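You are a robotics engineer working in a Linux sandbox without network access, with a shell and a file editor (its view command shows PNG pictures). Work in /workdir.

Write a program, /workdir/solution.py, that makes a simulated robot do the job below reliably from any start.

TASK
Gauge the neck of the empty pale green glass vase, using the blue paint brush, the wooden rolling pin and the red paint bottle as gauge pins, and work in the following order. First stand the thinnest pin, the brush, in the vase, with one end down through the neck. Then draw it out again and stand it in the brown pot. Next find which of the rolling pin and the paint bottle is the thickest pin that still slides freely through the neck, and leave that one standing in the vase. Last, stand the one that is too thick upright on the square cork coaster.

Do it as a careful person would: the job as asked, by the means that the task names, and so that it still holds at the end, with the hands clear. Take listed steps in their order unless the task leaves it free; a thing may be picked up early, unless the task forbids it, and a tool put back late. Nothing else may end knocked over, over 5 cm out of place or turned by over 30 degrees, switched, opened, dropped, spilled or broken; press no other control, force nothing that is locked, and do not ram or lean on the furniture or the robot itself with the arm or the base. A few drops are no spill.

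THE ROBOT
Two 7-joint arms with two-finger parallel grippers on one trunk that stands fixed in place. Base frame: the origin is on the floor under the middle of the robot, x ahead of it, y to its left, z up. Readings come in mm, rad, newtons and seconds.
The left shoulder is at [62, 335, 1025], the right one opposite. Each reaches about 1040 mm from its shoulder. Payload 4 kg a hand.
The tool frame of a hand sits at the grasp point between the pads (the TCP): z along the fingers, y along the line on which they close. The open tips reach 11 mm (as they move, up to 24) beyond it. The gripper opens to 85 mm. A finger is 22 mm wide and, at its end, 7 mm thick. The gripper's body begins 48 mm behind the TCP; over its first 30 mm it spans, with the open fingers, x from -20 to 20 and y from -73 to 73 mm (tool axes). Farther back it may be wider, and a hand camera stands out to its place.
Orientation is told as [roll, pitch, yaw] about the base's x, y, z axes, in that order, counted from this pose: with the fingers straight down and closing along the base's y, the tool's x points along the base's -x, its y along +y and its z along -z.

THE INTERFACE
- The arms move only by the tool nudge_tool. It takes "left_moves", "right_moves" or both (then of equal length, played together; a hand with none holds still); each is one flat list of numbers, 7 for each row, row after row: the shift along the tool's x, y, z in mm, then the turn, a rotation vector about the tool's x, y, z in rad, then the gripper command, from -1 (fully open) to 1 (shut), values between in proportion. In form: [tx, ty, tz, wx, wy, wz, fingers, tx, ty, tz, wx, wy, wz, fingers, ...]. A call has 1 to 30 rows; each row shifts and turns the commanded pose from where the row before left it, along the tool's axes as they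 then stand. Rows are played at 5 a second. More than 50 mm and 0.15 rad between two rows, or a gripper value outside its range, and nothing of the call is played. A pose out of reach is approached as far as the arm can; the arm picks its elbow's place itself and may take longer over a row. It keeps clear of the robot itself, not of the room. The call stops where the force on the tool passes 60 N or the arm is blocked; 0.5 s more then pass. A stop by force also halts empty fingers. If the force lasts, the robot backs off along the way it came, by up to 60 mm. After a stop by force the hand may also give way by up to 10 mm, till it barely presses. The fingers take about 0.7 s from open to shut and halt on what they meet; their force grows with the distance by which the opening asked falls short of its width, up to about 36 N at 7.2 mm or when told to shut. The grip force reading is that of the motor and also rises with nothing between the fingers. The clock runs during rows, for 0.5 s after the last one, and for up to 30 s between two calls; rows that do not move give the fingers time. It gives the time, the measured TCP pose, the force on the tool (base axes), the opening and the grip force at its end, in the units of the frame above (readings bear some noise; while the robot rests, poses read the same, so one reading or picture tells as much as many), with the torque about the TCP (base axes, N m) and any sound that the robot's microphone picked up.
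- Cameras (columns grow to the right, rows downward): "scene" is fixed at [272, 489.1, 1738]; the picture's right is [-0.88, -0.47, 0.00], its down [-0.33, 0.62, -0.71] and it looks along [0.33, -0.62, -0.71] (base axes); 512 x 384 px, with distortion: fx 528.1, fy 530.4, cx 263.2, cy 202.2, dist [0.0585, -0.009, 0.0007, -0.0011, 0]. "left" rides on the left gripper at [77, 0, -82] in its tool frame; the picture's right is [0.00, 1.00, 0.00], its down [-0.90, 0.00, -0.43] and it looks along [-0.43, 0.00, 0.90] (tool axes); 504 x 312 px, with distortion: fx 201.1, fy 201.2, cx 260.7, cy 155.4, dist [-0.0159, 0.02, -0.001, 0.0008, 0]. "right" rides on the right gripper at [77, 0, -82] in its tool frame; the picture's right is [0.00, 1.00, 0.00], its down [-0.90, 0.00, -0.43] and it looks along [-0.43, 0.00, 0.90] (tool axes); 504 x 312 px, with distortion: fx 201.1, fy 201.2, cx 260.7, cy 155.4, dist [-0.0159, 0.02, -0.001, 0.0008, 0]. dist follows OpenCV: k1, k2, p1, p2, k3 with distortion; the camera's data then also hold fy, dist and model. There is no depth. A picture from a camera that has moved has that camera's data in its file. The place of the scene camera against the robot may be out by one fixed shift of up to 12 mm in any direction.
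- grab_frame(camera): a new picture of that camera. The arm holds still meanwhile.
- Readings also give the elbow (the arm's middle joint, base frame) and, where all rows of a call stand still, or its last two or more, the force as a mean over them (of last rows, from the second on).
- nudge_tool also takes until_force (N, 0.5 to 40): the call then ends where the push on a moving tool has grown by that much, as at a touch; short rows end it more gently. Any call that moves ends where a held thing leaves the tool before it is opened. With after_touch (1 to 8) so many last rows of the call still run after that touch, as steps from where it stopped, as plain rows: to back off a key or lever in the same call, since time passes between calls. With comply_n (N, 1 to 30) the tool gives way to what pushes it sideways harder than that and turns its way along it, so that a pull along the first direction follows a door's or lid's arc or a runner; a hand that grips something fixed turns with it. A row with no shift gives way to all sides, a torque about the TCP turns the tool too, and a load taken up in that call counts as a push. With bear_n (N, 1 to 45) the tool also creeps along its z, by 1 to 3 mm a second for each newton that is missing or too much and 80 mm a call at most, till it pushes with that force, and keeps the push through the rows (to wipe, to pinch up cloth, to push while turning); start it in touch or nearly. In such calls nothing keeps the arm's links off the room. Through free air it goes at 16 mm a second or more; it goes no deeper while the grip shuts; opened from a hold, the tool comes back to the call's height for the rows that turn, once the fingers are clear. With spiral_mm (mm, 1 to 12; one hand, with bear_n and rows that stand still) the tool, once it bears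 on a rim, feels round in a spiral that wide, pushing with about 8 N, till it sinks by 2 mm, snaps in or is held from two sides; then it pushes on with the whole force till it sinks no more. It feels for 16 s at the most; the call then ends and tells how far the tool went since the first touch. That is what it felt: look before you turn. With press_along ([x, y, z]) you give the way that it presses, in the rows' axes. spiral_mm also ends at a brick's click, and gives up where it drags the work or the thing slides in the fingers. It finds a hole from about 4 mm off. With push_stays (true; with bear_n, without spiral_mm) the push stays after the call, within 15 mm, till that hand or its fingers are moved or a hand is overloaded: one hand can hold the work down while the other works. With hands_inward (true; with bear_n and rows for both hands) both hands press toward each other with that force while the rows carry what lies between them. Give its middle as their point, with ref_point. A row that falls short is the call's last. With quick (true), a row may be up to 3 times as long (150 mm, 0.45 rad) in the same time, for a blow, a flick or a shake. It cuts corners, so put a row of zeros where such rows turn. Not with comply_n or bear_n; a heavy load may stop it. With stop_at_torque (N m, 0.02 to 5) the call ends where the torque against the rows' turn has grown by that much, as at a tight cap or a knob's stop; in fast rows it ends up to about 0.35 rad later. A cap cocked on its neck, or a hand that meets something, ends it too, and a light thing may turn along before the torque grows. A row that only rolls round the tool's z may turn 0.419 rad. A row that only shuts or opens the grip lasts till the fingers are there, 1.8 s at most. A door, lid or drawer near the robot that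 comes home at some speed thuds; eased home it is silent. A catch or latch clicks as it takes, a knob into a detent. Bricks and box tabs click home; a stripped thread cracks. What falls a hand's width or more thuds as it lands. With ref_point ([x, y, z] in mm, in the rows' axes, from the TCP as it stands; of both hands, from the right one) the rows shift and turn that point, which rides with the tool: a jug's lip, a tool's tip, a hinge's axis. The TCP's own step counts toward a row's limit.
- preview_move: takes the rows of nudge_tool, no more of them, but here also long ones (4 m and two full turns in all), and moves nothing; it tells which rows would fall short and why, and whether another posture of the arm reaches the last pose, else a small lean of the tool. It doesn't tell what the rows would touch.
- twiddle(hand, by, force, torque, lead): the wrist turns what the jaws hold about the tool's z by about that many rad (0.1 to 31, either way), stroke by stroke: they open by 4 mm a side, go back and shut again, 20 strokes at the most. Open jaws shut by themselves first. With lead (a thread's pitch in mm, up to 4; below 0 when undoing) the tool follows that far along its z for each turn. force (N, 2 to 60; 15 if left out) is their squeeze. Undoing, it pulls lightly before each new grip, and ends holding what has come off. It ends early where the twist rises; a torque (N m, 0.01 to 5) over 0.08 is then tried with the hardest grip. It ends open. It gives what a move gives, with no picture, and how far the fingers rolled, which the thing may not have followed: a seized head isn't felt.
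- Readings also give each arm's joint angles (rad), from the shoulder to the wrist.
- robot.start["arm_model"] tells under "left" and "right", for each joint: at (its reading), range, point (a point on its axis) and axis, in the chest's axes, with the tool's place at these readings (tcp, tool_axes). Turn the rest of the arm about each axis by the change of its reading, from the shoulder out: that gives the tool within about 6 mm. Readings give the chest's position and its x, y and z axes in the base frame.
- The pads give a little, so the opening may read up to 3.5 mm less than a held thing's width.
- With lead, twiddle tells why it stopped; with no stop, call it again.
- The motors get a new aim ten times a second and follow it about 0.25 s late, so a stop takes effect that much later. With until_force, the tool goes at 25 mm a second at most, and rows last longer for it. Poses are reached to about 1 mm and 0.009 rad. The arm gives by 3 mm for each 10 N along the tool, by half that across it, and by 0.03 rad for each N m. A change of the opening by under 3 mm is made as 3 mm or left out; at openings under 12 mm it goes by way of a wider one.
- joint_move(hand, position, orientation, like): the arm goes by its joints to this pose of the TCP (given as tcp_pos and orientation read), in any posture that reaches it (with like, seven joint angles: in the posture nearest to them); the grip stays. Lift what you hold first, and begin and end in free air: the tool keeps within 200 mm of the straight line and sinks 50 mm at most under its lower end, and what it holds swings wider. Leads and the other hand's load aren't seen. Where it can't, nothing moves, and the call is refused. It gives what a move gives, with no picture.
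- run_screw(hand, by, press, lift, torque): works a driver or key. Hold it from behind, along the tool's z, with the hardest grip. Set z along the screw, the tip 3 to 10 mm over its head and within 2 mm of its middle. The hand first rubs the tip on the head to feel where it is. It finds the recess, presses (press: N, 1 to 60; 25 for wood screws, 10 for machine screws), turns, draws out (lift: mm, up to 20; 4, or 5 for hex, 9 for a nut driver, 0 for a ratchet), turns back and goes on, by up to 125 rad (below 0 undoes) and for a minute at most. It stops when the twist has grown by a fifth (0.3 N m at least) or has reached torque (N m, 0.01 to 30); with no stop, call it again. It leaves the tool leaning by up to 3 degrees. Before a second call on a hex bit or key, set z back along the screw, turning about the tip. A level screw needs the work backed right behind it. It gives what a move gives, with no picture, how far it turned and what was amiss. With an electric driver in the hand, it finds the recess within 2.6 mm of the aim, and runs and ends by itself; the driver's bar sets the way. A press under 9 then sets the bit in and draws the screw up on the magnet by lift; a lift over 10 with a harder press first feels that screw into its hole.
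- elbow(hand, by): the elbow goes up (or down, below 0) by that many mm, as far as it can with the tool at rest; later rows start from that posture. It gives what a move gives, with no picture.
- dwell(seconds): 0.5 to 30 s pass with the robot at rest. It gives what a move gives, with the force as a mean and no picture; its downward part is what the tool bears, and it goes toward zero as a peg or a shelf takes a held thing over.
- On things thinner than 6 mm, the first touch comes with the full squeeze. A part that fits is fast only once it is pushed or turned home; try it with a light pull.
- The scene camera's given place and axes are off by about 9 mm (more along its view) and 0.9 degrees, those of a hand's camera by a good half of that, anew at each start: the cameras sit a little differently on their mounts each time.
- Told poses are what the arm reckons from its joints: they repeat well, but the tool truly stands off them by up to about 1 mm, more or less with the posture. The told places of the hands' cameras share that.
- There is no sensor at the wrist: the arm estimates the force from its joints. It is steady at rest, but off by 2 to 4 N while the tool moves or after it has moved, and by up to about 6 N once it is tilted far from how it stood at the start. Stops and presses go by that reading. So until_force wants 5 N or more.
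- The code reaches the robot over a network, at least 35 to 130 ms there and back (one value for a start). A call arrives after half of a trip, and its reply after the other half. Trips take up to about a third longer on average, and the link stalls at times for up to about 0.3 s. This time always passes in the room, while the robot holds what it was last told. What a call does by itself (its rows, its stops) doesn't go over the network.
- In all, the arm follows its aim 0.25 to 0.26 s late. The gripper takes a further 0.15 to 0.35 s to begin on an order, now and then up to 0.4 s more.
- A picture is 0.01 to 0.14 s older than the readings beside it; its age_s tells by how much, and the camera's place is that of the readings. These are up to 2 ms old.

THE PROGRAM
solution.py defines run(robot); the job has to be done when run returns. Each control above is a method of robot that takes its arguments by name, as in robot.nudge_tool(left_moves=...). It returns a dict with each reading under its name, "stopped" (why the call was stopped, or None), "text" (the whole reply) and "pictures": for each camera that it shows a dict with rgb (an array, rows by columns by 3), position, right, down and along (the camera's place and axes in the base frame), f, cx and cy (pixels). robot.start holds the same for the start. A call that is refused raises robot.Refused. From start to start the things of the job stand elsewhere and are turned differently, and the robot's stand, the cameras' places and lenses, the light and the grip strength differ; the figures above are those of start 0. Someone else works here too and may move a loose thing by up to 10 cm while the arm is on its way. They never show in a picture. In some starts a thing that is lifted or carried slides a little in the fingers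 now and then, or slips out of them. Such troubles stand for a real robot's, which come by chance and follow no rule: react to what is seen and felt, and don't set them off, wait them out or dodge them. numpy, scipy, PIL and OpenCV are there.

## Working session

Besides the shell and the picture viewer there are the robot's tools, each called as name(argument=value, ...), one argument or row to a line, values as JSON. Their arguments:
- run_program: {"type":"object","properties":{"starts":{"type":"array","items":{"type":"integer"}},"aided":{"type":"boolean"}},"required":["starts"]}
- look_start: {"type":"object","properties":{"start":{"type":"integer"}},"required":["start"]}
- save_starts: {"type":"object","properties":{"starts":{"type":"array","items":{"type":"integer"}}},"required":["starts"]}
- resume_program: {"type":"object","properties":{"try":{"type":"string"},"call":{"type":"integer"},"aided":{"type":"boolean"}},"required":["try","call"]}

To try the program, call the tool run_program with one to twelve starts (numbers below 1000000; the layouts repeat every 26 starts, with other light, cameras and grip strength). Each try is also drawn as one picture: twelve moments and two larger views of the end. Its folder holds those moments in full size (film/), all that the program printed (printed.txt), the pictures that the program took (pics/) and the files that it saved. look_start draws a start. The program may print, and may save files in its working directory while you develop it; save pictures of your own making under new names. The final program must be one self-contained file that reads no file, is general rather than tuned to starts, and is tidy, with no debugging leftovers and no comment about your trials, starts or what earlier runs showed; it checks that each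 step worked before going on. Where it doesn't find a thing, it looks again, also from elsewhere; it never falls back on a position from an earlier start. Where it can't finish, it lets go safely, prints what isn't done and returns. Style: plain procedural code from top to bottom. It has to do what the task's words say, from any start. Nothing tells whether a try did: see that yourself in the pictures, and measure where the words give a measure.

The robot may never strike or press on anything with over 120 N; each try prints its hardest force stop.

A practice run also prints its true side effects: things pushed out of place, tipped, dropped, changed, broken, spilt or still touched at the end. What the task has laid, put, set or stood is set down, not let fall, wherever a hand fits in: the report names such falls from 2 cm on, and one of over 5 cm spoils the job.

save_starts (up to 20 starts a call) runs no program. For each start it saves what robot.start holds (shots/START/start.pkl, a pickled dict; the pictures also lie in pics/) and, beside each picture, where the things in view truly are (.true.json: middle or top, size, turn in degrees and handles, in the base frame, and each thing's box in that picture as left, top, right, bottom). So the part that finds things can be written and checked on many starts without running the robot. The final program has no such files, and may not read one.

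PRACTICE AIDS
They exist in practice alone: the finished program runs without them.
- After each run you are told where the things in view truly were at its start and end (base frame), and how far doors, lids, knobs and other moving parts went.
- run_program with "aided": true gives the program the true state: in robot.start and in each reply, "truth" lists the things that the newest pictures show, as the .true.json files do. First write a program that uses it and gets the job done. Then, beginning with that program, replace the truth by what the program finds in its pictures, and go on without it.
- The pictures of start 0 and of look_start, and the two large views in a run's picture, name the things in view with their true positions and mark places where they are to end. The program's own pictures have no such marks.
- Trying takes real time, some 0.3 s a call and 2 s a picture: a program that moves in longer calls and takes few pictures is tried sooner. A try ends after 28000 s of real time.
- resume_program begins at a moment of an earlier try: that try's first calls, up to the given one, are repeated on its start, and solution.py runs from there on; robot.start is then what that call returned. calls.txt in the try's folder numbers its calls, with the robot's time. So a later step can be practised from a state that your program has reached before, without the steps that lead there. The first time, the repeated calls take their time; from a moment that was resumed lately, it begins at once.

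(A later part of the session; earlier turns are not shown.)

```bash
cd /workdir; cat src/a_base.py src/b_kin.py src/c_clear.py src/d_move.py
```

```text
"""Gauge the neck of a glass vase with a brush, a rolling pin and a paint bottle.

Lengths are in mm and angles in rad. A pose is a 4 x 4 matrix in the base frame.
The frame of a thing sits in the middle of its foot, with z along its axis.
"""
import itertools
import warnings
from types import SimpleNamespace

import cv2
import numpy as np
from scipy.sparse.csgraph import dijkstra
from scipy.spatial.distance import cdist
from scipy.spatial.transform import Rotation

HANDS = ("left", "right")
CAMERAS = HANDS + ("scene",)
OTHER = {"left": "right", "right": "left"}
X, Y, Z = np.eye(3)
FINGERS_DOWN = np.diag([-1.0, 1.0, -1.0])
OPEN = 85.0

# Outlines of the round things, as (height, radius) from the foot up.
PROFILE = {
    "brush": [(0, 2), (130, 4.4), (180, 4.2), (208, 3.4), (217, 4.4), (230, 0.5)],
    "rolling pin": [(0, 15.5), (2, 17), (278, 17), (280, 15.5)],
    "bottle": [(0, 21.4), (4, 22.2), (80, 24.6), (106, 24.7), (116, 22.9), (134, 13), (153, 13), (156, 4), (172, 2.5)],
    "vase": [(0, 19), (15, 36.2), (28, 41.9), (42, 42), (56, 41), (70, 36), (84, 28.9), (98, 24), (108, 24),
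             (122, 27.7), (136, 33.2)],
    "pot": [(0, 30.9), (35, 30.5), (60, 33), (70, 34.4)],
}
# The parts of each thing that show a telling colour, as colour and range of heights.
COLOURS = {
    "brush": [("blue", 0, 180), ("dark", 208, 230)],
    "rolling pin": [("wood", 0, 280)],
    "bottle": [("red", 0, 18), ("red", 85, 132)],
    "vase": [("green", 0, 136)],
    "pot": [("dark", 0, 70)],
    "coaster": [("cork", 0, 4)],
}
PINS = ("brush", "rolling pin", "bottle")
THINGS = ("pot", "vase", "coaster", "bottle", "rolling pin", "brush")
COASTER_HALF, COASTER_TOP = 45.0, 4.0
VESSELS = ("vase", "pot")
VESSEL_FLOOR = 5.0
# The height and the inner radius of each vessel's narrowest opening.
NECK = {"vase": (103.0, 22.0), "pot": (70.0, 31.0)}
# How far off the middle the brush's foot comes to rest, and how far the brush then leans.
BRUSH_LEAN = {"vase": (13.0, 0.28), "pot": (22.0, 0.6)}

# Heights of the grasp over the pin's lower end, how far the TCP stays back from the pin's axis,
# and by how many degrees the fingers point toward that end.
GRASPS = {"brush": ((172,), 14, (-30, -15, -7, 0, 7, 15, 30, 45)),
          "rolling pin": ((175, 200, 225), 6, (-30, -15, 0, 15, 30, 42)),
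          "bottle": ((98,), 0, (-15, 0, 15, 30, 42))}
GRIP_WIDTH = {"brush": 8.0, "rolling pin": 34.0, "bottle": 49.0}
TIP_ROOM = {"brush": 0.0, "rolling pin": 4.0, "bottle": 4.0}
# How far a hand stays back from a grasp for its first and its second look, and how high it lifts.
HOVER, NEAR, LIFT = 75.0, 42.0, 70.0
# The bottle is too short to be lowered to the vase's floor; its foot is tried down to this height.
BOTTLE_TRIAL = 85.0
GOALS = {"brush": "pot", "rolling pin": "vase", "bottle": "coaster"}

# The cabinet's frame sits in the middle of its top, with x toward the wall.
CABINET_HALF = np.array([300.0, 183.0])
CABINET_HEIGHT = 930.0
WALL_GAP = 5.0
SEAMS = ((-281.0, -164.8), (291.0, 164.8))

# The first views of the room in front: hand, spot looked at, distance, and heading, dip and roll in degrees.
SURVEY = (("left", (650, 60), 560, -50, 50, 0), ("right", (680, -20), 400, 10, 60, 80),
          ("right", (720, -80), 360, 20, 72, 0), ("right", (680, -20), 400, 40, 55, -70),
          ("right", (680, -20), 560, 45, 50, 0), ("left", (640, 60), 400, -20, 60, -80),
          ("left", (600, 100), 360, -30, 72, 0), ("left", (640, 40), 400, -45, 55, 70),
          ("left", (650, 60), 560, -50, 50, 0))

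# Forces in N that count as a sought touch and as running into something.
TOUCH, GUARD = 5.0, 9.0
TRIES = 8

# The scatter of edges in pixels, and the most doubt in mm with which a thing counts as clearly seen.
EDGE_NOISE, SHARP = 1.0, 2.5
# How freely a fit may shift a thing along and turn it about three axes.
RESTING = (30, 30, 0.01, 1e-5, 1e-5, 0.3)
LEANING = (4, 4, 3, 0.08, 0.08, 0.08)
GRIPPED = (3, 0.3, 3, 0.005, 0.04, 0.005)
FIRM = (1.2, 1.2, 1.2, 0.008, 0.008, 0.008)


class Trouble(Exception):
    """A step did not work out."""


# ---------------------------------------------------------------- geometry

def unit(vectors):
    return vectors / np.maximum(np.linalg.norm(vectors, axis=-1, keepdims=True), 1e-12)


def turn(rotation_vectors):
    vectors = np.asarray(rotation_vectors, float)
    matrices = Rotation.from_rotvec(vectors.reshape(-1, 3)).as_matrix()
    return matrices.reshape(vectors.shape[:-1] + (3, 3))


def about(axis, angles):
    return turn(np.asarray(angles, float)[..., None] * axis)


def turn_vector(matrices):
    vectors = Rotation.from_matrix(matrices.reshape(-1, 3, 3)).as_rotvec()
    return vectors.reshape(matrices.shape[:-2] + (3,))


def frame(position=(0, 0, 0), rotation=np.eye(3)):
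    position, rotation = np.asarray(position, float), np.asarray(rotation, float)
    pose = np.zeros(np.broadcast_shapes(position.shape[:-1], rotation.shape[:-2]) + (4, 4))
    pose[..., :3, :3], pose[..., :3, 3], pose[..., 3, 3] = rotation, position, 1
    return pose


def spin(axis, angles):
    return frame(rotation=about(axis, angles))


def inverse(pose):
    rotation = np.swapaxes(pose[..., :3, :3], -1, -2)
    return frame(-(rotation @ pose[..., :3, 3:])[..., 0], rotation)


def apply(pose, points):
    return points @ np.swapaxes(pose[..., :3, :3], -1, -2) + pose[..., None, :3, 3]


def shifted(pose, shift):
    return frame(pose[..., :3, 3] + shift, pose[..., :3, :3])


def along(position, axis):
    """Poses at these positions whose z points along these axes."""
    axis = unit(np.asarray(axis, float))
    heading = np.arctan2(axis[..., 1], axis[..., 0])
    tilt = np.arccos(np.clip(axis[..., 2], -1, 1))
    return frame(position, about(Z, heading) @ about(Y, tilt))


def between(start, end, count):
    """So many poses in even steps from just after the start up to the end."""
    shares = np.linspace(0, 1, count + 1)[1:, None]
    twist = turn_vector(end[..., :3, :3] @ np.swapaxes(start[..., :3, :3], -1, -2))
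    position = start[..., None, :3, 3] + (end - start)[..., None, :3, 3] * shares
    return frame(position, turn(twist[..., None, :] * shares) @ start[..., None, :3, :3])


def swung(rotation, axis):
    """The rotation turned by the shortest way so that its z points along the axis."""
    hinge = np.cross(rotation[..., 2], axis)
    return about(unit(hinge), np.arctan2(np.linalg.norm(hinge, axis=-1), rotation[..., 2] @ axis)) @ rotation


def grid(*values):
    """All combinations of the values, as one array for each kind of value."""
    return [column.ravel() for column in np.meshgrid(*values, indexing="ij")]


def length_of(name):
    return COASTER_TOP if name == "coaster" else PROFILE[name][-1][0]


def radius_at(name, height):
    return np.interp(height, *np.transpose(PROFILE[name]))


def radius_of(name):
    return COASTER_HALF * 2 ** 0.5 if name == "coaster" else max(r for _, r in PROFILE[name])


def upended(name):
    """The frame at a thing's other end."""
    return frame(Z * length_of(name), about(X, np.pi))


def tilt_of(pose):
    return np.arccos(np.clip(pose[..., 2, 2], -1, 1))


def is_lying(pose):
    return abs(pose[2, 2]) < 0.27


def axis_points(name, pose, count=2):
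    return apply(pose, np.linspace(0, length_of(name), count)[:, None] * Z)


def apart(name, pose, other):
    """How far the ends of a thing lie from each other in two poses."""
    ends, other_ends = axis_points(name, pose), axis_points(name, other)
    distance = np.linalg.norm(ends - other_ends, axis=-1).max(-1)
    if name == "rolling pin":
        return np.minimum(distance, np.linalg.norm(ends - other_ends[..., ::-1, :], axis=-1).max(-1))
    return distance


# ---------------------------------------------------------------- kinematics

def read_arm(start, hand):
    """The arm's joint axes and tool pose, with all joints at zero."""
    model, chest = start["arm_model"][hand], np.array(start["chest position"])
    tool_axes = Rotation.from_matrix(np.transpose(model["tool_axes"])).as_matrix()
    arm = SimpleNamespace(axes=unit(np.array(model["axis"])), points=model["point"] + chest,
                          tool=frame(model["tcp"] + chest, tool_axes), limits=np.array(model["range"]))
    tool, points, axes = forward(arm, -np.array([model["at"]]))
    arm.tool, arm.points, arm.axes = tool[0], points[0], axes[0]
    return arm


def forward(arm, joints):
    """Tool poses, joint points and joint axes for rows of joint angles."""
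    rotation, shift = np.tile(np.eye(3), (len(joints), 1, 1)), np.zeros((len(joints), 3))
    points, axes = np.empty((2, len(joints), 7, 3))
    sines, versines = np.sin(joints)[..., None, None], 1 - np.cos(joints)[..., None, None]
    for i in range(7):
        points[:, i], axes[:, i] = rotation @ arm.points[i] + shift, rotation @ arm.axes[i]
        skew = np.cross(np.eye(3), arm.axes[i])
        rotation = rotation @ (np.eye(3) + sines[:, i] * skew + versines[:, i] * (skew @ skew))
        shift = points[:, i] - rotation @ arm.points[i]
    return frame(shift, rotation) @ arm.tool, points, axes


def euler_zyz(rotation, sign):
    return np.stack([np.arctan2(sign * rotation[:, 1, 2], sign * rotation[:, 0, 2]),
                     sign * np.arccos(np.clip(rotation[:, 2, 2], -1, 1)),
                     np.arctan2(sign * rotation[:, 2, 1], -sign * rotation[:, 2, 0])], axis=1)


def rough_joints(arm, tools, swivel, wrist_sign):
    """Joint angles in closed form, neglecting the links' small side offsets."""
    shoulder = np.append(arm.points[5, :2], arm.points[1, 2])
    upper, fore = np.diff(arm.points[[1, 3, 5], 2])
    reach = tools[:, :3, 3] - tools[:, :3, 2] * (arm.tool[2, 3] - arm.points[5, 2]) - shoulder
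    span = np.linalg.norm(reach, axis=1)
    elbow = np.arccos(np.clip((span ** 2 - upper ** 2 - fore ** 2) / (2 * upper * fore), -1, 1))
    lean = np.arccos(reach[:, 2] / span) - np.arctan2(fore * np.sin(elbow), upper + fore * np.cos(elbow))
    heading = np.arctan2(reach[:, 1], reach[:, 0])
    upper_arm = about(unit(reach), swivel) @ about(Z, heading) @ about(Y, lean)
    first = euler_zyz(upper_arm, np.where(upper_arm[:, 2, 0] <= 0, 1, -1))
    rest = np.swapaxes(upper_arm @ about(Y, elbow), 1, 2) @ tools[:, :3, :3] @ arm.tool[:3, :3].T
    return np.column_stack([first, elbow, euler_zyz(rest, wrist_sign)]) * np.sign(arm.axes.sum(axis=1))


def track(arm, joints, tools, rounds=3):
    """Take the joints to nearby tool poses by the least joint motion; also says which got there."""
    for done in range(rounds + 1):
        now, points, axes = forward(arm, joints)
        error = np.hstack([(tools[..., :3, 3] - now[:, :3, 3]) / 300,
                           turn_vector(tools[..., :3, :3] @ np.swapaxes(now[:, :3, :3], 1, 2))])
        if done == rounds:
            return joints, np.abs(error).max(axis=1) < 0.002
        slopes = np.concatenate([np.cross(axes, now[:, None, :3, 3] - points) / 300, axes], axis=2)
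        normal = np.swapaxes(slopes, 1, 2) @ slopes + 1e-4 * np.eye(6)
        joints = joints + np.clip((slopes @ np.linalg.solve(normal, error[..., None]))[..., 0], -0.3, 0.3)


def strain(arm, joints):
    """0 for an easy posture, 1 and more close to a joint's end or to a straight elbow or wrist."""
    room = np.minimum(joints - arm.limits[:, 0], arm.limits[:, 1] - joints).min(axis=-1)
    terms = [(0.4 - room) / 0.32, (0.7 - joints[..., 3]) / 0.4, (0.6 - np.abs(joints[..., 5])) / 0.35]
    return np.maximum(np.max(terms, axis=0), 0)


def postures(arm, tools):
    """Rough joint angles that reach the tool poses, and the index of the pose that each reaches."""
    index, swivel, sign = grid(np.arange(len(tools)), np.radians([-50, -25, 0, 25, 50]), [-1, 1])
    joints = rough_joints(arm, tools[index], swivel, sign)
    good = strain(arm, joints) < 1
    return joints[good], index[good]


# ---------------------------------------------------------------- clearance

def tip_reach(opening):
    """How far the finger tips stand beyond the TCP."""
    return np.sqrt(57.15 ** 2 - (opening / 2 - 4.9) ** 2) - 32.6


def pad_spheres(opening):
    """Spheres, as rows of x, y, z and radius in the tool frame, that cover the finger pads."""
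    return np.array([(x, side * (opening / 2 + 5), tip_reach(opening) - back, 5.5)
                     for x in (-6, 6) for side in (-1, 1) for back in (5, 18, 31)])


def body_spheres(opening):
    """Spheres that cover the finger links, the gripper's body, its cameras and the wrist."""
    knuckle = np.array([opening / 2 + 14, tip_reach(opening) - 50])
    crank = np.array([58, -72 - 20 * opening / OPEN])
    paired = [(x, *link, 14) for x in (-6, 6) for link in (knuckle, (knuckle + crank) / 2, crank)]
    paired += [(0, opening / 4 + 10, tip_reach(opening) - 68, 19), (0, 18, -88, 26),
               (80, 10, -100, 21), (54, 28, -155, 25), (-36, 8, -104, 22)]
    single = [(0, 0, z, 42) for z in (-122, -150, -185, -220, -250)]
    single += [(55, 0, -117, 12), (54, 0, -155, 25), (0, 0, -280, 50), (0, 0, -310, 64)]
    return np.array(paired + [(x, -y, z, r) for x, y, z, r in paired] + single)


def thing_spheres(name, pose, count=14):
    radius = radius_of(name)
    heights = np.linspace(radius, length_of(name) - 4 if name == "bottle" else length_of(name) - radius, count)
    return np.column_stack([apply(pose, heights[:, None] * Z), radius_at(name, heights) + 1])


def placed(poses, spheres):
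    centres = apply(poses, spheres[:, :3])
    return np.concatenate([centres, np.broadcast_to(spheres[:, 3:], centres.shape[:-1] + (1,))], axis=-1)


def link_spheres(points):
    """Spheres that cover the upper arm and the forearm, from the joints' points."""
    shares = np.linspace(0, 1, 6)[:, None]
    upper = points[:, 1:2] + (points[:, 3:4] - points[:, 1:2]) * shares
    fore = points[:, 3:4] + (points[:, 5:6] - points[:, 3:4]) * shares[1:-1]
    radii = np.broadcast_to(np.array([68, 54, 52, 52, 56, 70, 58, 50, 46, 48.0])[:, None], (len(points), 10, 1))
    return np.concatenate([np.concatenate([upper, fore], axis=1), radii], axis=-1)


def arm_spheres(arm, joints, on_tool):
    tools, points, _ = forward(arm, joints)
    return np.concatenate([placed(tools, on_tool), link_spheres(points)], axis=1)


def solid(pose, half_sizes, radius=0.0):
    """A box about the pose, widened in its x and y by the radius: with no width, a cylinder."""
    return inverse(pose), np.array(half_sizes, float), radius


def box(pose, low, high):
    return solid(pose @ frame(np.add(low, high) / 2), np.subtract(high, low) / 2)


def thing_solids(name, pose):
    if name == "coaster":
        return [box(pose, (-COASTER_HALF, -COASTER_HALF, 0), (COASTER_HALF, COASTER_HALF, COASTER_TOP))]
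    parts = {"bottle": [(0, 128, 25), (128, 172, 15)], "vase": [(0, 80, 44), (80, 136, 38)]}
    return [solid(pose @ frame(Z * (low + high) / 2), (0, 0, (high - low) / 2), radius)
            for low, high, radius in parts.get(name, [(0, length_of(name), radius_of(name))])]


def cabinet_solid(cell):
    return box(cell.cabinet, (*-CABINET_HALF, -CABINET_HEIGHT), (*CABINET_HALF, 0))


def room_solids(cell):
    """The robot's post, the wall behind the cabinet with its sill, and the plants beyond its far side."""
    wall, side = CABINET_HALF
    return [solid(frame(), (0, 0, 2500), 60),
            box(cell.cabinet, (wall + WALL_GAP, -2000, -1000), (wall + 500, 2000, 2000)),
            box(cell.cabinet, (wall - 150, -2000, -1000), (wall + 500, -420, 250)),
            box(cell.cabinet, (-1200, side + 50, -1000), (-100, 1000, 235)),
            box(cell.cabinet, (-100, side + 70, -1000), (wall, 1000, 130)),
            box(cell.cabinet, (-1200, side, -1000), (-520, 1000, 800))]


def obstacles(cell, leave_out=()):
    """All that a hand must keep clear of, apart from the other arm."""
    if cell.cabinet is None:
        return [box(frame(), (260, -1000, 0), (1400, 1000, CABINET_HEIGHT + 220))]
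    solids = room_solids(cell) + ([] if "cabinet" in leave_out else [cabinet_solid(cell)])
    for name, pose in cell.things.items():
        if name not in leave_out and name != cell.held:
            solids += thing_solids(name, pose)
    return solids


def clearance(spheres, solids, others=None):
    """The least gap of each set of spheres to the solids and to some other spheres."""
    centres, radii = spheres[..., :3], spheres[..., 3]
    gaps = np.full(radii.shape, 1000.0)
    for to_solid, half_sizes, radius in solids:
        out = np.abs(centres @ to_solid[:3, :3].T + to_solid[:3, 3]) - half_sizes
        dx, dy, dz = out[..., 0], out[..., 1], out[..., 2]
        across = np.hypot(np.maximum(dx, 0), np.maximum(dy, 0)) + np.minimum(np.maximum(dx, dy), 0) - radius
        gap = np.hypot(np.maximum(across, 0), np.maximum(dz, 0)) + np.minimum(np.maximum(across, dz), 0)
        gaps = np.minimum(gaps, gap)
    if others is not None:
        between = cdist(centres.reshape(-1, 3), others[:, :3]) - others[:, 3]
        gaps = np.minimum(gaps, between.min(axis=1).reshape(gaps.shape))
    return (gaps - radii).min(axis=-1)


def hand_spheres(cell, hand):
    """Spheres in the tool frame that cover the hand as it is now, and what it holds."""
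    opening = opening_of(cell, hand)
    spheres = [pad_spheres(opening), body_spheres(opening)]
    if cell.held and cell.holder == hand:
        spheres.append(thing_spheres(cell.held, cell.in_hand))
    return np.vstack(spheres)


def resting_spheres(cell, hand, joints=None):
    """A whole arm as an obstacle to the other one, with some room to spare."""
    joints = joints_of(cell, hand) if joints is None else joints
    return arm_spheres(cell.arms[hand], joints[None], hand_spheres(cell, hand))[0] + [0, 0, 0, 25]


# ---------------------------------------------------------------- moving

def tool_of(cell, hand):
    rotation = Rotation.from_euler("xyz", cell.reading[hand + "_orientation"]).as_matrix()
    return frame(cell.reading[hand + "_tcp_pos"], rotation @ FINGERS_DOWN)


def joints_of(cell, hand):
    return np.array(cell.reading[hand + "_joint angles"])


def opening_of(cell, hand):
    return float(np.clip(cell.reading[hand + "_grip_width"], 0, OPEN))


def take_reading(cell, reply):
    cell.reading = reply
    if cell.held:
        name = cell.held
        cell.things[name] = tool_of(cell, cell.holder) @ cell.in_hand
        if opening_of(cell, cell.holder) < 0.3 * GRIP_WIDTH[name] or "left the" in (reply["stopped"] or ""):
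            cell.held = None
            raise Trouble(f"the {name} slipped out of the fingers")


def play(cell, hand, steps, **options):
    """Play rows of shifts and turns, with the grip as it was last ordered."""
    rows = np.column_stack([steps, np.full(len(steps), 1 - 2 * cell.asked[hand] / OPEN)])
    take_reading(cell, cell.robot.nudge_tool(**{hand + "_moves": rows.ravel().tolist()}, **options))


def set_fingers(cell, hand, opening):
    cell.asked[hand] = opening
    play(cell, hand, np.zeros((1, 6)))
    play(cell, hand, np.zeros((2, 6)))


def move_along(cell, hand, path, step=15.0, **options):
    """Move the tool straight from pose to pose, by so many mm a row; says whether it ran to the end."""
    poses = [tool_of(cell, hand)]
    for goal in path:
        way = inverse(poses[-1]) @ goal
        count = max(np.linalg.norm(way[:3, 3]) / step, np.linalg.norm(turn_vector(way[:3, :3])) / 0.05)
        poses.extend(between(poses[-1], goal, int(count) + 1))
    ways = inverse(np.array(poses[:-1])) @ np.array(poses[1:])
    steps = np.hstack([ways[:, :3, 3], turn_vector(ways[:, :3, :3])])
    for first in range(0, len(steps), 30):
        play(cell, hand, steps[first:first + 30], **options)
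        if cell.reading["stopped"]:
            return False
    return np.linalg.norm(tool_of(cell, hand)[:3, 3] - poses[-1][:3, 3]) < 4


def waypoints(cell, arm, start, goal):
    """Random postures about a straight joint move: some with the hand only shifted, some changed all over."""
    line = start + (goal - start) * cell.dice.uniform(-0.15, 1.15, (500, 1)).clip(0, 1)
    shifts = cell.dice.uniform((-60, -60, -40), (60, 60, 180), (150, 3))
    line[:150] = track(arm, line[:150], shifted(forward(arm, line[:150])[0], shifts))[0]
    spread = cell.dice.uniform(0.05, 0.6, (350, 1)) * [1, 1, 0.6, 1, 1.3, 1.3, 1]
    line[150:] += spread * cell.dice.normal(size=(350, 7))
    line = np.clip(line, arm.limits[:, 0] + 0.12, arm.limits[:, 1] - 0.12)
    return line[line[:, 3] > 0.3]


def exposure(cell, joints):
    """How much higher, or farther out over the top's edge, the held pin is than in the first two postures."""
    poses = inverse(cell.cabinet) @ forward(cell.arms[cell.holder], joints)[0] @ cell.in_hand
    middles = axis_points(cell.held, poses, 3)[:, 1]
    risks = np.column_stack([middles[:, 2], 1.5 * (np.abs(middles[:, :2]) - CABINET_HALF).max(axis=1).clip(-70)])
    return np.maximum(risks - risks[:2].max(axis=0), 0).sum(axis=1)


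def find_route(cell, hand, goal, alone=False, margin=25.0):
    """Postures that lead, by straight joint moves clear of everything, to the goal posture."""
    arm, start = cell.arms[hand], joints_of(cell, hand)
    on_tool, solids = hand_spheres(cell, hand), obstacles(cell)
    other_arm = None if alone else resting_spheres(cell, OTHER[hand])
    ends = np.array([start, goal])
    end_gaps = clearance(arm_spheres(arm, ends, on_tool), solids, other_arm)
    load = cell.held if cell.holder == hand else None

    def free(joints):
        wanted = np.minimum((end_gaps - 2 + 30 * cdist(joints, ends)).min(axis=1), margin)
        good = clearance(arm_spheres(arm, joints, on_tool), solids, other_arm) >= wanted
        if load == "bottle":
            tilts = tilt_of(forward(arm, np.vstack([ends, joints]))[0] @ cell.in_hand)
            good &= tilts[2:] < tilts[:2].max() + 0.6
        return good

    def free_between(a, b):
        return free(np.linspace(a, b, int(np.linalg.norm(b - a) / 0.025) + 3)).all()

    if free_between(start, goal):
        return ends
    nodes = waypoints(cell, arm, start, goal)
    nodes = np.vstack([ends, nodes[free(nodes)][:260]])
    weighted = nodes * [2, 2, 1.5, 1.5, 1, 1, 0.6]
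    costs, checked = cdist(weighted, weighted) + 0.25, set()
    if load:
        costs += exposure(cell, nodes) / 50
    for _ in range(600):
        total, previous = dijkstra(costs, indices=1, return_predecessors=True)
        if not np.isfinite(total[0]):
            break
        chain = [0]
        while chain[-1] != 1:
            chain.append(previous[chain[-1]])
        for a, b in itertools.pairwise(chain):
            if (a, b) not in checked and not free_between(nodes[a], nodes[b]):
                costs[a, b] = costs[b, a] = 0
                break
            checked.add((a, b))
        else:
            return nodes[chain]
    return None


def hops(arm, start, end):
    """Cut a straight joint move into pieces over which the tool goes nearly straight."""
    for count in range(1, 12):
        joints = np.linspace(start, end, 2 * count + 1)
        places = forward(arm, joints)[0][:, :3, 3]
        bulge = np.linalg.norm(places[1::2] - (places[:-1:2] + places[2::2]) / 2, axis=1).max()
        if bulge < 35 and np.abs(end - start).max() / count < 1.6:
            break
    return joints[2::2]


def hop(cell, hand, joints):
    """Go straight to a posture; where the arm sees no way in one move, go in shorter ones."""
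    tool, start = forward(cell.arms[hand], joints[None])[0][0], joints_of(cell, hand)
    with warnings.catch_warnings(action="ignore"):
        orientation = Rotation.from_matrix(tool[:3, :3] @ FINGERS_DOWN).as_euler("xyz")
    try:
        take_reading(cell, cell.robot.joint_move(hand=hand, position=tool[:3, 3].tolist(),
                                                 orientation=orientation.tolist(), like=joints.tolist()))
    except cell.robot.Refused:
        if np.abs(joints - start).max() < 0.25:
            move_along(cell, hand, [tool], 5.0, until_force=GUARD + 4)
        else:
            hop(cell, hand, (start + joints) / 2)
            if np.abs(joints - joints_of(cell, hand)).max() < 0.8 * np.abs(joints - start).max():
                hop(cell, hand, joints)
    if np.linalg.norm(tool_of(cell, hand)[:3, 3] - tool[:3, 3]) > 12:
        raise Trouble(f"the {hand} arm was held up on its way")


def follow_route(cell, hand, route):
    for start, end in itertools.pairwise(route):
        for joints in hops(cell.arms[hand], start, end):
            hop(cell, hand, joints)


def travel(cell, hand, tools, costs, coming=None):
    """Bring the hand to the handiest of these poses; says whether it could reach one.

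    It keeps out of the way of the other arm, also in that arm's coming postures.
    """
    arm, other = cell.arms[hand], OTHER[hand]
    joints, index = postures(arm, tools)
    joints, arrived = track(arm, joints, tools[index])
    costs = costs[index] + posture_cost(arm, joints) + 0.3 * np.linalg.norm(joints - joints_of(cell, hand), axis=1)
    spheres = arm_spheres(arm, joints, hand_spheres(cell, hand))
    usable = np.flatnonzero(arrived & (clearance(spheres, obstacles(cell), resting_spheres(cell, other)) > 40))
    swept = None if coming is None else arm_spheres(cell.arms[other], coming, hand_spheres(cell, other)).reshape(-1, 4)
    clear = (i for i in usable[np.argsort(costs[usable])] if clearance(spheres[i], [], swept) > 65)
    for i in itertools.islice(clear, 5):
        route = find_route(cell, hand, joints[i])
        if route is not None:
            follow_route(cell, hand, route)
            return True
    return False


def posture_cost(arm, joints):
    """Low for postures with the elbow up and room at all joints."""
    return strain(arm, joints) ** 2 + 0.5 * np.abs(np.sin(joints[:, 1]) * np.sin(joints[:, 2]))


def view_poses(cell, hand, target, distance, heading, dip, roll):
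    """Tool poses from which the hand's camera has the target a little above the middle of its picture."""
    sight = about(Z, heading) @ about(Y, dip)
    rotation = sight @ about(X, roll) @ about(Y, 0.17) @ np.column_stack([-Y, -Z, X])
    return frame(target - sight[..., 0] * np.asarray(distance)[..., None], rotation) @ inverse(cell.mounts[hand])
```

```bash
cd /workdir; cat src/e_see.py src/f_find.py
```

```text
# ---------------------------------------------------------------- pictures

def ramp(values, low, high):
    return np.clip((values - low) / (high - low), 0, 1)


def told_pose(picture):
    axes = np.column_stack([picture["right"], picture["down"], picture["along"]])
    return frame(picture["position"], Rotation.from_matrix(axes).as_matrix())


def camera_pose(cell, view):
    return view.told @ cell.corrections[view.camera]


def project(cell, view, points):
    """Pixel places and depths of points."""
    local = apply(inverse(camera_pose(cell, view)), points.reshape(-1, 3)).reshape(points.shape)
    return local[..., :2] / np.maximum(local[..., 2:], 1) * view.focal + view.centre, local[..., 2]


def sample(image, pixels):
    """The image's values at these places, interpolated."""
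    places = pixels.reshape(-1, 2).astype(np.float32)
    padded = np.vstack([places, np.zeros((256 - len(places) % 256, 2), np.float32)]).reshape(-1, 256, 2)
    values = cv2.remap(image, padded, None, cv2.INTER_LINEAR, borderMode=cv2.BORDER_REPLICATE)
    return values.reshape((-1,) + image.shape[2:])[:len(places)].reshape(pixels.shape[:-1] + image.shape[2:])


def first_hits(origin, rays, spheres):
    """How far unit rays run before they meet one of the spheres."""
    offsets = spheres[:, :3] - origin
    middle = rays @ offsets.T
    half_chord = spheres[:, 3] ** 2 - (offsets ** 2).sum(axis=1) + middle ** 2
    entry = middle - np.sqrt(np.maximum(half_chord, 0))
    return np.where((half_chord > 0) & (entry > 0), entry, 1e4).min(axis=1)


def make_view(cell, camera, picture):
    """A picture without its lens distortion, and how far it sees past the robot at each pixel."""
    focal = np.array([picture["f"], picture.get("fy", picture["f"])])
    centre = np.array([picture["cx"], picture["cy"]])
    matrix = np.array([[focal[0], 0, centre[0]], [0, focal[1], centre[1]], [0, 0, 1]])
    height, width = picture["rgb"].shape[:2]
    maps = cv2.initUndistortRectifyMap(matrix, np.array(picture.get("dist", np.zeros(5)), float), None,
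                                       matrix, (width, height), cv2.CV_32FC1)
    rgb = cv2.remap(picture["rgb"].astype(np.float32), *maps, cv2.INTER_CUBIC, borderMode=cv2.BORDER_REPLICATE)
    view = SimpleNamespace(camera=camera, told=told_pose(picture), focal=focal, centre=centre, rgb=rgb)
    spheres = []
    for hand in HANDS:
        on_tool = np.vstack([pad_spheres(opening_of(cell, hand)), body_spheres(opening_of(cell, hand))])
        if hand == camera:
            on_tool = on_tool[on_tool[:, 0] < 50]
        spheres.append(placed(tool_of(cell, hand), on_tool))
        spheres.append(link_spheres(forward(cell.arms[hand], joints_of(cell, hand)[None])[1])[0])
    rows, columns = grid(np.arange(1.5, height, 4), np.arange(1.5, width, 4))
    rays = unit(np.column_stack([(np.column_stack([columns, rows]) - centre) / focal, np.ones(len(rows))]))
    local = placed(inverse(camera_pose(cell, view)), np.vstack(spheres))
    sight = (first_hits(np.zeros(3), rays, local) * rays[:, 2]).reshape(len(np.unique(rows)), -1)
    sight = cv2.resize(sight.astype(np.float32), (width, height), interpolation=cv2.INTER_NEAREST)
    view.sight = cv2.erode(sight, np.ones((5, 5), np.uint8))
    view.sight[:3] = view.sight[-3:] = view.sight[:, :3] = view.sight[:, -3:] = 0
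    return view


def take_view(cell, camera):
    return make_view(cell, camera, cell.robot.grab_frame(camera=camera)["pictures"][camera])


def in_sight(view, pixels, depth, slack=0.0):
    return (depth > 60) & (depth - slack < sample(view.sight, pixels))


def read_colours(cell, view):
    """Balance the picture on the cabinet's white top and rate each pixel for each thing's colour."""
    top = np.column_stack(grid(np.linspace(-0.9, 0.9, 40), np.linspace(-0.85, 0.85, 25), [0]))
    pixels, depth = project(cell, view, apply(cell.cabinet, top * [*CABINET_HALF, 0]))
    colours = sample(view.rgb, pixels[in_sight(view, pixels, depth)])
    if len(colours) > 150 or view.camera not in cell.whites:
        colours = colours if len(colours) > 150 else view.rgb.reshape(-1, 3)
        cell.whites[view.camera] = np.median(colours[colours.min(axis=1) >= np.median(colours.min(axis=1))], axis=0)
    view.rgb = np.maximum(view.rgb / cell.whites[view.camera].astype(np.float32), 0)
    view.light = view.rgb.mean(axis=2)
    red, green, blue = np.moveaxis(view.rgb / (3 * view.light[..., None] + 0.1), 2, 0)
    greenness = cv2.GaussianBlur(green - (red + blue) / 2, (0, 0), 0.9)
    tan = ramp(red - green, 0.22, 0.15) * ramp(view.light, 0.2, 0.35)
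    view.colours = {"blue": ramp(blue - red, 0.06, 0.16) * ramp(blue - green, 0.02, 0.08),
                    "red": ramp(red - green, 0.25, 0.42),
                    "wood": ramp(red - blue, 0.06, 0.12) * tan,
                    "cork": ramp(red - blue, 0.13, 0.19) * tan,
                    "green": ramp(greenness, 0.006, 0.018) * ramp(view.light, 0.15, 0.3),
                    "dark": ramp(view.light, 0.5, 0.28) * ramp(red - green, 0.45, 0.33) * ramp(blue - red, 0.2, 0.1)}
    view.distances = {colour: cv2.distanceTransform((rating < 0.5).astype(np.uint8), cv2.DIST_L2, 3)
                      for colour, rating in view.colours.items()}
    return view


# ---------------------------------------------------------------- outlines

def round_outline(profile, eye):
    """Points and normals on the silhouette of a round body, for an eye in its frame."""
    heights, radii = np.transpose(profile)
    slopes = -np.arctan2(np.diff(radii), np.diff(heights))
    distance, bearing = np.hypot(eye[0], eye[1]), np.arctan2(eye[1], eye[0])
    z = np.arange(heights[0] + 2, heights[-1], 5.0)
    r, slope = np.interp(z, heights, radii), slopes[np.searchsorted(heights, z) - 1]
    cosine = (r - np.tan(slope) * (eye[2] - z)) / max(distance, 1e-6)
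    seen = np.abs(cosine) < 1
    parts = [np.column_stack([z, r, slope, side * np.arccos(np.clip(cosine, -1, 1))])[seen] for side in (-1, 1)]
    limits = np.concatenate([[-np.pi / 2], slopes, [np.pi / 2]])
    for i, (z, r) in enumerate(profile):
        angle = np.linspace(-np.pi, np.pi, int(8 + r), endpoint=False)
        slope = np.arctan((r - distance * np.cos(angle)) / (eye[2] - z + 1e-6))
        seen = (slope > limits[i]) & (slope < limits[i + 1])
        parts.append(np.column_stack([np.full_like(angle, z), np.full_like(angle, r), slope, angle])[seen])
    z, r, slope, angle = np.vstack(parts).T
    outward = np.column_stack([np.cos(angle + bearing), np.sin(angle + bearing), np.zeros(len(angle))])
    return r[:, None] * outward + z[:, None] * Z, np.cos(slope)[:, None] * outward + np.sin(slope)[:, None] * Z


def square_outline(low, high, height, count):
    """Points on the sides of a level rectangle, and the normals there."""
    shares = np.linspace(0.06, 0.94, count)[:, None]
    corners = np.array([(*low, height), (high[0], low[1], height), (*high, height), (low[0], high[1], height)])
    points = [corners[i - 1] + (corners[i] - corners[i - 1]) * shares for i in range(4)]
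    return np.vstack(points), np.repeat([-X, -Y, X, Y], count, axis=0)


def outlines(name, eye):
    """The coloured parts of a thing's silhouette, as colour, points and normals in its frame."""
    if name == "cabinet":
        return [("seam", *square_outline(*SEAMS, 0, 30))]
    if name == "coaster":
        return [("cork", *square_outline((-COASTER_HALF,) * 2, (COASTER_HALF,) * 2, COASTER_TOP - 1, 12))]
    found = []
    for colour, low, high in COLOURS[name]:
        profile = PROFILE[name]
        if name == "brush":
            profile = [(z, r) for z, r in profile if low <= z <= high]
        points, normals = round_outline(profile, eye)
        keep = (points[:, 2] >= low) & (points[:, 2] <= high)
        if name in ("vase", "bottle", "pot"):
            passed = (points + 1.5 * normals)[:, None] + unit(points - eye)[:, None] * np.arange(-150, 151, 5)[:, None]
            inside = np.hypot(passed[..., 0], passed[..., 1]) < radius_at(name, passed[..., 2])
            keep &= ~(inside & (passed[..., 2] > 0) & (passed[..., 2] < length_of(name))).any(axis=1)
        found.append((colour, points[keep], normals[keep]))
    return found


def edge_offsets(view, colour, pixels, normals, span):
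    """How far along each normal, within the span, the colour ends or a seam runs; nan where it doesn't."""
    steps = np.arange(-span - 3, span + 3.1, 0.5)
    lines = pixels[:, None] + steps[:, None] * normals[:, None]
    middle = np.arange(6, len(steps) - 6)
    if colour == "seam":
        sideways = np.array([-3, -1.5, 0, 1.5, 3])[:, None, None, None] * normals[:, None, ::-1] * [1, -1]
        light = sample(view.light, lines + sideways).mean(axis=0)
        flanks = np.minimum(light[:, middle - 4], light[:, middle + 4])
        response = (flanks - light[:, middle]) / 0.08 * (flanks > 0.6)
        sharpness = np.maximum(np.minimum(np.roll(light, 4, 1), np.roll(light, -4, 1)) - light, 0) ** 2
    else:
        rating = sample(view.colours[colour], lines)
        inner = np.max([rating[:, middle - k] for k in (1, 2, 3)], axis=0)
        response = inner - np.mean([rating[:, middle + k] for k in (1, 2, 3, 4, 5)], axis=0)
        response = response + 0.3 * (rating[:, middle - 1] - rating[:, middle + 1])
        rgb = sample(view.rgb, lines)
        sharpness = ((np.roll(rgb, 1, 1) - np.roll(rgb, -1, 1)) ** 2).sum(axis=2) ** 1.5
        if colour in ("green", "wood"):
            sharpness = np.maximum(np.roll(rating, 1, 1) - np.roll(rating, -1, 1), 0) ** 2
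    best = np.argmax(np.minimum(response, 1.5) * (1 - 0.3 * (steps[middle] / span) ** 2), axis=1)
    weights = sharpness * (np.abs(steps - steps[middle][best][:, None]) < 1.6) + 1e-12
    offsets = weights @ steps / weights.sum(axis=1)
    return np.where(response[np.arange(len(best)), best] > 0.45, offsets, np.nan)


def match_outline(cell, view, name, pose, span):
    """Set a thing's outline against a picture.

    Gives, for each point of it that is in sight, the point, the change of its offset for each mm
    that it moves, and the offset in pixels to the edge that was found.
    """
    camera = camera_pose(cell, view)
    eye = camera[:3, 3]
    screens = [thing_spheres(other, cell.things[other]) for other in ("pot", "bottle", "rolling pin")
               if other != name and other in cell.things]
    matches = [np.empty((0, 7))]
    for colour, points, normals in outlines(name, apply(inverse(pose), eye[None])[0]):
        points, normals = apply(pose, points), normals @ pose[:3, :3].T
        pixels, depth = project(cell, view, points)
        if name in ("cabinet", "coaster"):
            across = unit(np.cross(np.cross(Z, normals), points - eye))
            normals = across * np.sign((across * normals).sum(axis=1, keepdims=True))
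        local = normals @ camera[:3, :3]
        flat = np.linalg.norm(local[:, :2], axis=1, keepdims=True)
        directions = local[:, :2] / np.maximum(flat, 1e-6)
        keep = in_sight(view, pixels, depth) & in_sight(view, pixels + 3 * directions, depth)
        if screens:
            keep &= first_hits(eye, unit(points - eye), np.vstack(screens)) > np.linalg.norm(points - eye, axis=1)
        if keep.any():
            gains = normals[keep] / flat[keep] * view.focal[0] / depth[keep, None]
            offsets = edge_offsets(view, colour, pixels[keep], directions[keep], span)
            matches.append(np.column_stack([points[keep], gains, offsets]))
    matches = np.vstack(matches)
    return matches[:, :3], matches[:, 3:6], matches[:, 6]


def twist_slopes(pivot, points, gains):
    """How the offsets change with a shift and a turn about the pivot frame's axes."""
    return np.hstack([gains @ pivot[:3, :3], np.cross(points - pivot[:3, 3], gains) @ pivot[:3, :3]])


def twisted(pose, pivot, twist):
    return pivot @ frame(twist[:3], turn(twist[3:])) @ inverse(pivot) @ pose


def robust_solve(slopes, offsets, spreads, drift, span):
    """The step that best explains the offsets, given the unknowns' spreads and their drift so far."""
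    step, prior = np.zeros(len(spreads)), 1 / np.square(spreads)
    normal = np.diag(prior)
    for scale in np.geomspace(span, max(span / 5, 0.6), 5):
        weights = 1 / (1 + ((offsets - slopes @ step) / scale) ** 2) ** 2 / EDGE_NOISE ** 2
        normal = slopes.T @ (slopes * weights[:, None]) + np.diag(prior)
        step = np.linalg.solve(normal, slopes.T @ (weights * offsets) - prior * drift)
    return step, np.linalg.inv(normal)


def fit_thing(cell, views, name, pose, spreads, pivot=None):
    """Fit a thing to its outlines. The spreads say how freely it shifts and turns in the pivot's frame."""
    pivot = frame(axis_points(name, pose, 3)[1]) if pivot is None else pivot
    drift = np.zeros(6)
    for span in (7, 4, 2.5, 2.5):
        matches = [match_outline(cell, view, name, pose, span) for view in views]
        points, gains, offsets = (np.concatenate(values) for values in zip(*matches))
        found = np.isfinite(offsets)
        slopes = twist_slopes(pivot, points[found], gains[found])
        step, covariance = robust_solve(slopes, offsets[found], spreads, drift, span)
        pose, drift = twisted(pose, pivot, step), drift + step
    agreeing = np.count_nonzero(np.abs(offsets[found] - slopes @ step) < 1.3)
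    ends = twist_slopes(pivot, np.repeat(axis_points(name, pose), 3, axis=0), np.tile(np.eye(3), (2, 1)))
    return SimpleNamespace(pose=pose, support=agreeing / max(len(offsets), 40), score=1.5 * agreeing - 0.5 * len(offsets),
                           doubt=np.sqrt(np.diag(ends @ covariance @ ends.T).max()))
# ---------------------------------------------------------------- finding things

def probe_points(name):
    """Points just inside a thing, by their colour."""
    if name == "coaster":
        return [("cork", np.column_stack(grid(*[np.linspace(-41, 41, 4)] * 2, [COASTER_TOP])))]
    probes = []
    for colour, low, high in COLOURS[name]:
        heights = np.linspace(low + 3, high - 3, int((high - low) / 22) + 2)
        radii = radius_at(name, heights)[:, None] - 4
        sides = [0 * X] if name == "brush" else [X, Y, -X, -Y]
        probes.append((colour, np.vstack([heights[:, None] * Z + radii * side for side in sides])))
    return probes


def evidence(cell, views, probes, poses, blur):
    """For each pose, how well the probes fall on their colours in the pictures, from 0 to 1."""
    total, count = np.zeros((2, len(poses)))
    for colour, points in probes:
        points = apply(poses, points)
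        for view in views:
            pixels, depth = project(cell, view, points)
            seen = in_sight(view, pixels, depth)
            miss = sample(view.distances[colour], pixels) * depth / view.focal[0]
            total += (seen / (1 + (miss / blur) ** 2)).sum(axis=1)
            count += seen.sum(axis=1)
    unseen = len(views) * sum(len(points) for _, points in probes) - count
    return (total + 0.1 * unseen * 0.5) / (count + 0.1 * unseen + 1e-9)


def resting_poses(cell, views, name, lying):
    """Poses on the cabinet's top, upright or lying, at the spots where the thing's colour shows."""
    spots = np.column_stack(grid(*[np.arange(-half, half + 1, 5) for half in CABINET_HALF], [0]))
    spots = apply(cell.cabinet, spots)
    colour, low, high = max(COLOURS[name], key=lambda part: part[2] - part[1])
    middle, rise = (low + high) / 2, radius_of(name)
    probe = Z * (rise if lying else middle)
    score = evidence(cell, views, [(colour, probe[None])], frame(spots), 8)
    spots = spots[np.argsort(-score)[:900:3 if lying else 1]]
    if name == "coaster":
        return frame(spots[:, None], about(Z, np.radians(np.arange(0, 90, 10)))).reshape(-1, 4, 4)
    if not lying:
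        return frame(spots)
    axes = about(Z, np.radians(np.arange(0, 180 if name == "rolling pin" else 360, 5))) @ X
    return along(spots[:, None] + rise * Z - middle * axes, axes).reshape(-1, 4, 4)


def find_cabinet(cell, views):
    """Lay the pictures on the plane of the top and find the white rectangle with its edges."""
    cell_size = 4.0
    xs, ys = np.arange(0, 1400, cell_size), np.arange(-700, 700, cell_size)
    plane = np.column_stack(grid(xs, ys, [CABINET_HEIGHT]))
    total, count = np.zeros((len(plane), 2)), np.ones((len(plane), 1))
    for view in views:
        light = cv2.GaussianBlur(view.rgb, (0, 0), 0.8).min(axis=2)
        white = ramp(light / np.percentile(light, 92), 0.5, 0.8)
        edges = ramp(np.hypot(*np.gradient(np.log(np.maximum(light, 0) + 40))), 0.008, 0.03)
        pixels, depth = project(cell, view, plane)
        seen = in_sight(view, pixels, depth)[:, None]
        total, count = total + seen * sample(np.dstack([white, edges]).astype(np.float32), pixels), count + seen
    layers = (total / count).reshape(len(xs), len(ys), 2).astype(np.float32)
    half = int(np.hypot(*CABINET_HALF) / cell_size) + 16
    patch = np.column_stack(grid(*[np.arange(-half, half + 1) * cell_size] * 2, [0]))
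    best = (-np.inf, None)
    for heading in np.radians(np.arange(-90, 90, 1.5)):
        beyond = (np.abs(patch @ about(Z, heading))[:, :2] - CABINET_HALF).max(axis=1)
        top, around, rim, inner, outer = (band / band.sum() for band in (
            (beyond > low) & (beyond <= high) for low, high in ((-200, 0), (0, 45), (-22, 4), (-50, -26), (8, 30))))
        template = np.column_stack([top - around, 1.5 * rim - inner - 0.5 * outer])
        template = template.reshape(2 * half + 1, -1, 2).astype(np.float32)
        _, score, _, (j, i) = cv2.minMaxLoc(cv2.matchTemplate(layers, template, cv2.TM_CCORR))
        if score > best[0]:
            best = (score, frame((xs[i + half], ys[j + half], CABINET_HEIGHT), about(Z, heading)))
    if best[0] < 0.3:
        raise Trouble("the cabinet was not found")
    return best[1]


def aim_scene_camera(cell, view):
    """Turn the scene camera's model until the things fall on their colours."""
    turns = np.column_stack(grid(*[np.arange(-0.05, 0.051, 0.005)] * 2, [0]))
    camera = camera_pose(cell, view)
    seen_moves = camera @ frame(rotation=turn(-turns)) @ inverse(camera)
    scores = sum(evidence(cell, [view], probe_points(name), seen_moves @ pose, 6)
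                 for name, pose in cell.things.items())
    cell.corrections["scene"] = cell.corrections["scene"] @ frame(rotation=turn(turns[np.argmax(scores)]))


def calibrate(cell, views, spans):
    """Adjust the cameras' mounts, the cabinet and the things on it together, to fit all outlines."""
    cameras, bodies = list(cell.corrections), ["cabinet"] + list(cell.things)
    spreads = [[12] * 3 + [0.015] * 3 if camera == "scene" else [4] * 3 + [0.007] * 3 for camera in cameras]
    spreads += [[30, 30, 10, 1e-5, 1e-5, 0.1]] + [RESTING] * len(cell.things)
    spreads = np.array(spreads, float).ravel()
    drift, rise = np.zeros((len(spreads) // 6, 6)), 6 * len(cameras) + 2
    for span in spans:
        poses = dict(cell.things, cabinet=cell.cabinet)
        pivots = {name: frame(pose[:3, 3]) for name, pose in poses.items()}
        rows, measured = [], []
        for view, name in itertools.product(views, bodies):
            points, gains, offsets = match_outline(cell, view, name, poses[name], span)
            points, gains, offsets = (values[np.isfinite(offsets)] for values in (points, gains, offsets))
            slopes = np.zeros((len(points), len(drift), 6))
            slopes[:, cameras.index(view.camera)] = -twist_slopes(camera_pose(cell, view), points, gains)
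            slopes[:, len(cameras) + bodies.index(name)] = twist_slopes(pivots[name], points, gains)
            slopes[:, len(cameras), 2] = gains[:, 2]
            rows.append(slopes.reshape(len(points), len(spreads)))
            measured.append(offsets)
        for i, camera in enumerate(cameras):
            drift[i] = np.append(cell.corrections[camera][:3, 3], turn_vector(cell.corrections[camera][:3, :3]))
        step, _ = robust_solve(np.vstack(rows), np.concatenate(measured), spreads, drift.ravel(), span)
        steps = dict(zip(cameras + bodies, step.reshape(-1, 6)))
        for camera in cameras:
            cell.corrections[camera] = cell.corrections[camera] @ frame(steps[camera][:3], turn(steps[camera][3:]))
        cell.cabinet = twisted(cell.cabinet, pivots["cabinet"], steps["cabinet"])
        for name in cell.things:
            cell.things[name] = shifted(twisted(poses[name], pivots[name], steps[name]), step[rise] * Z)
```

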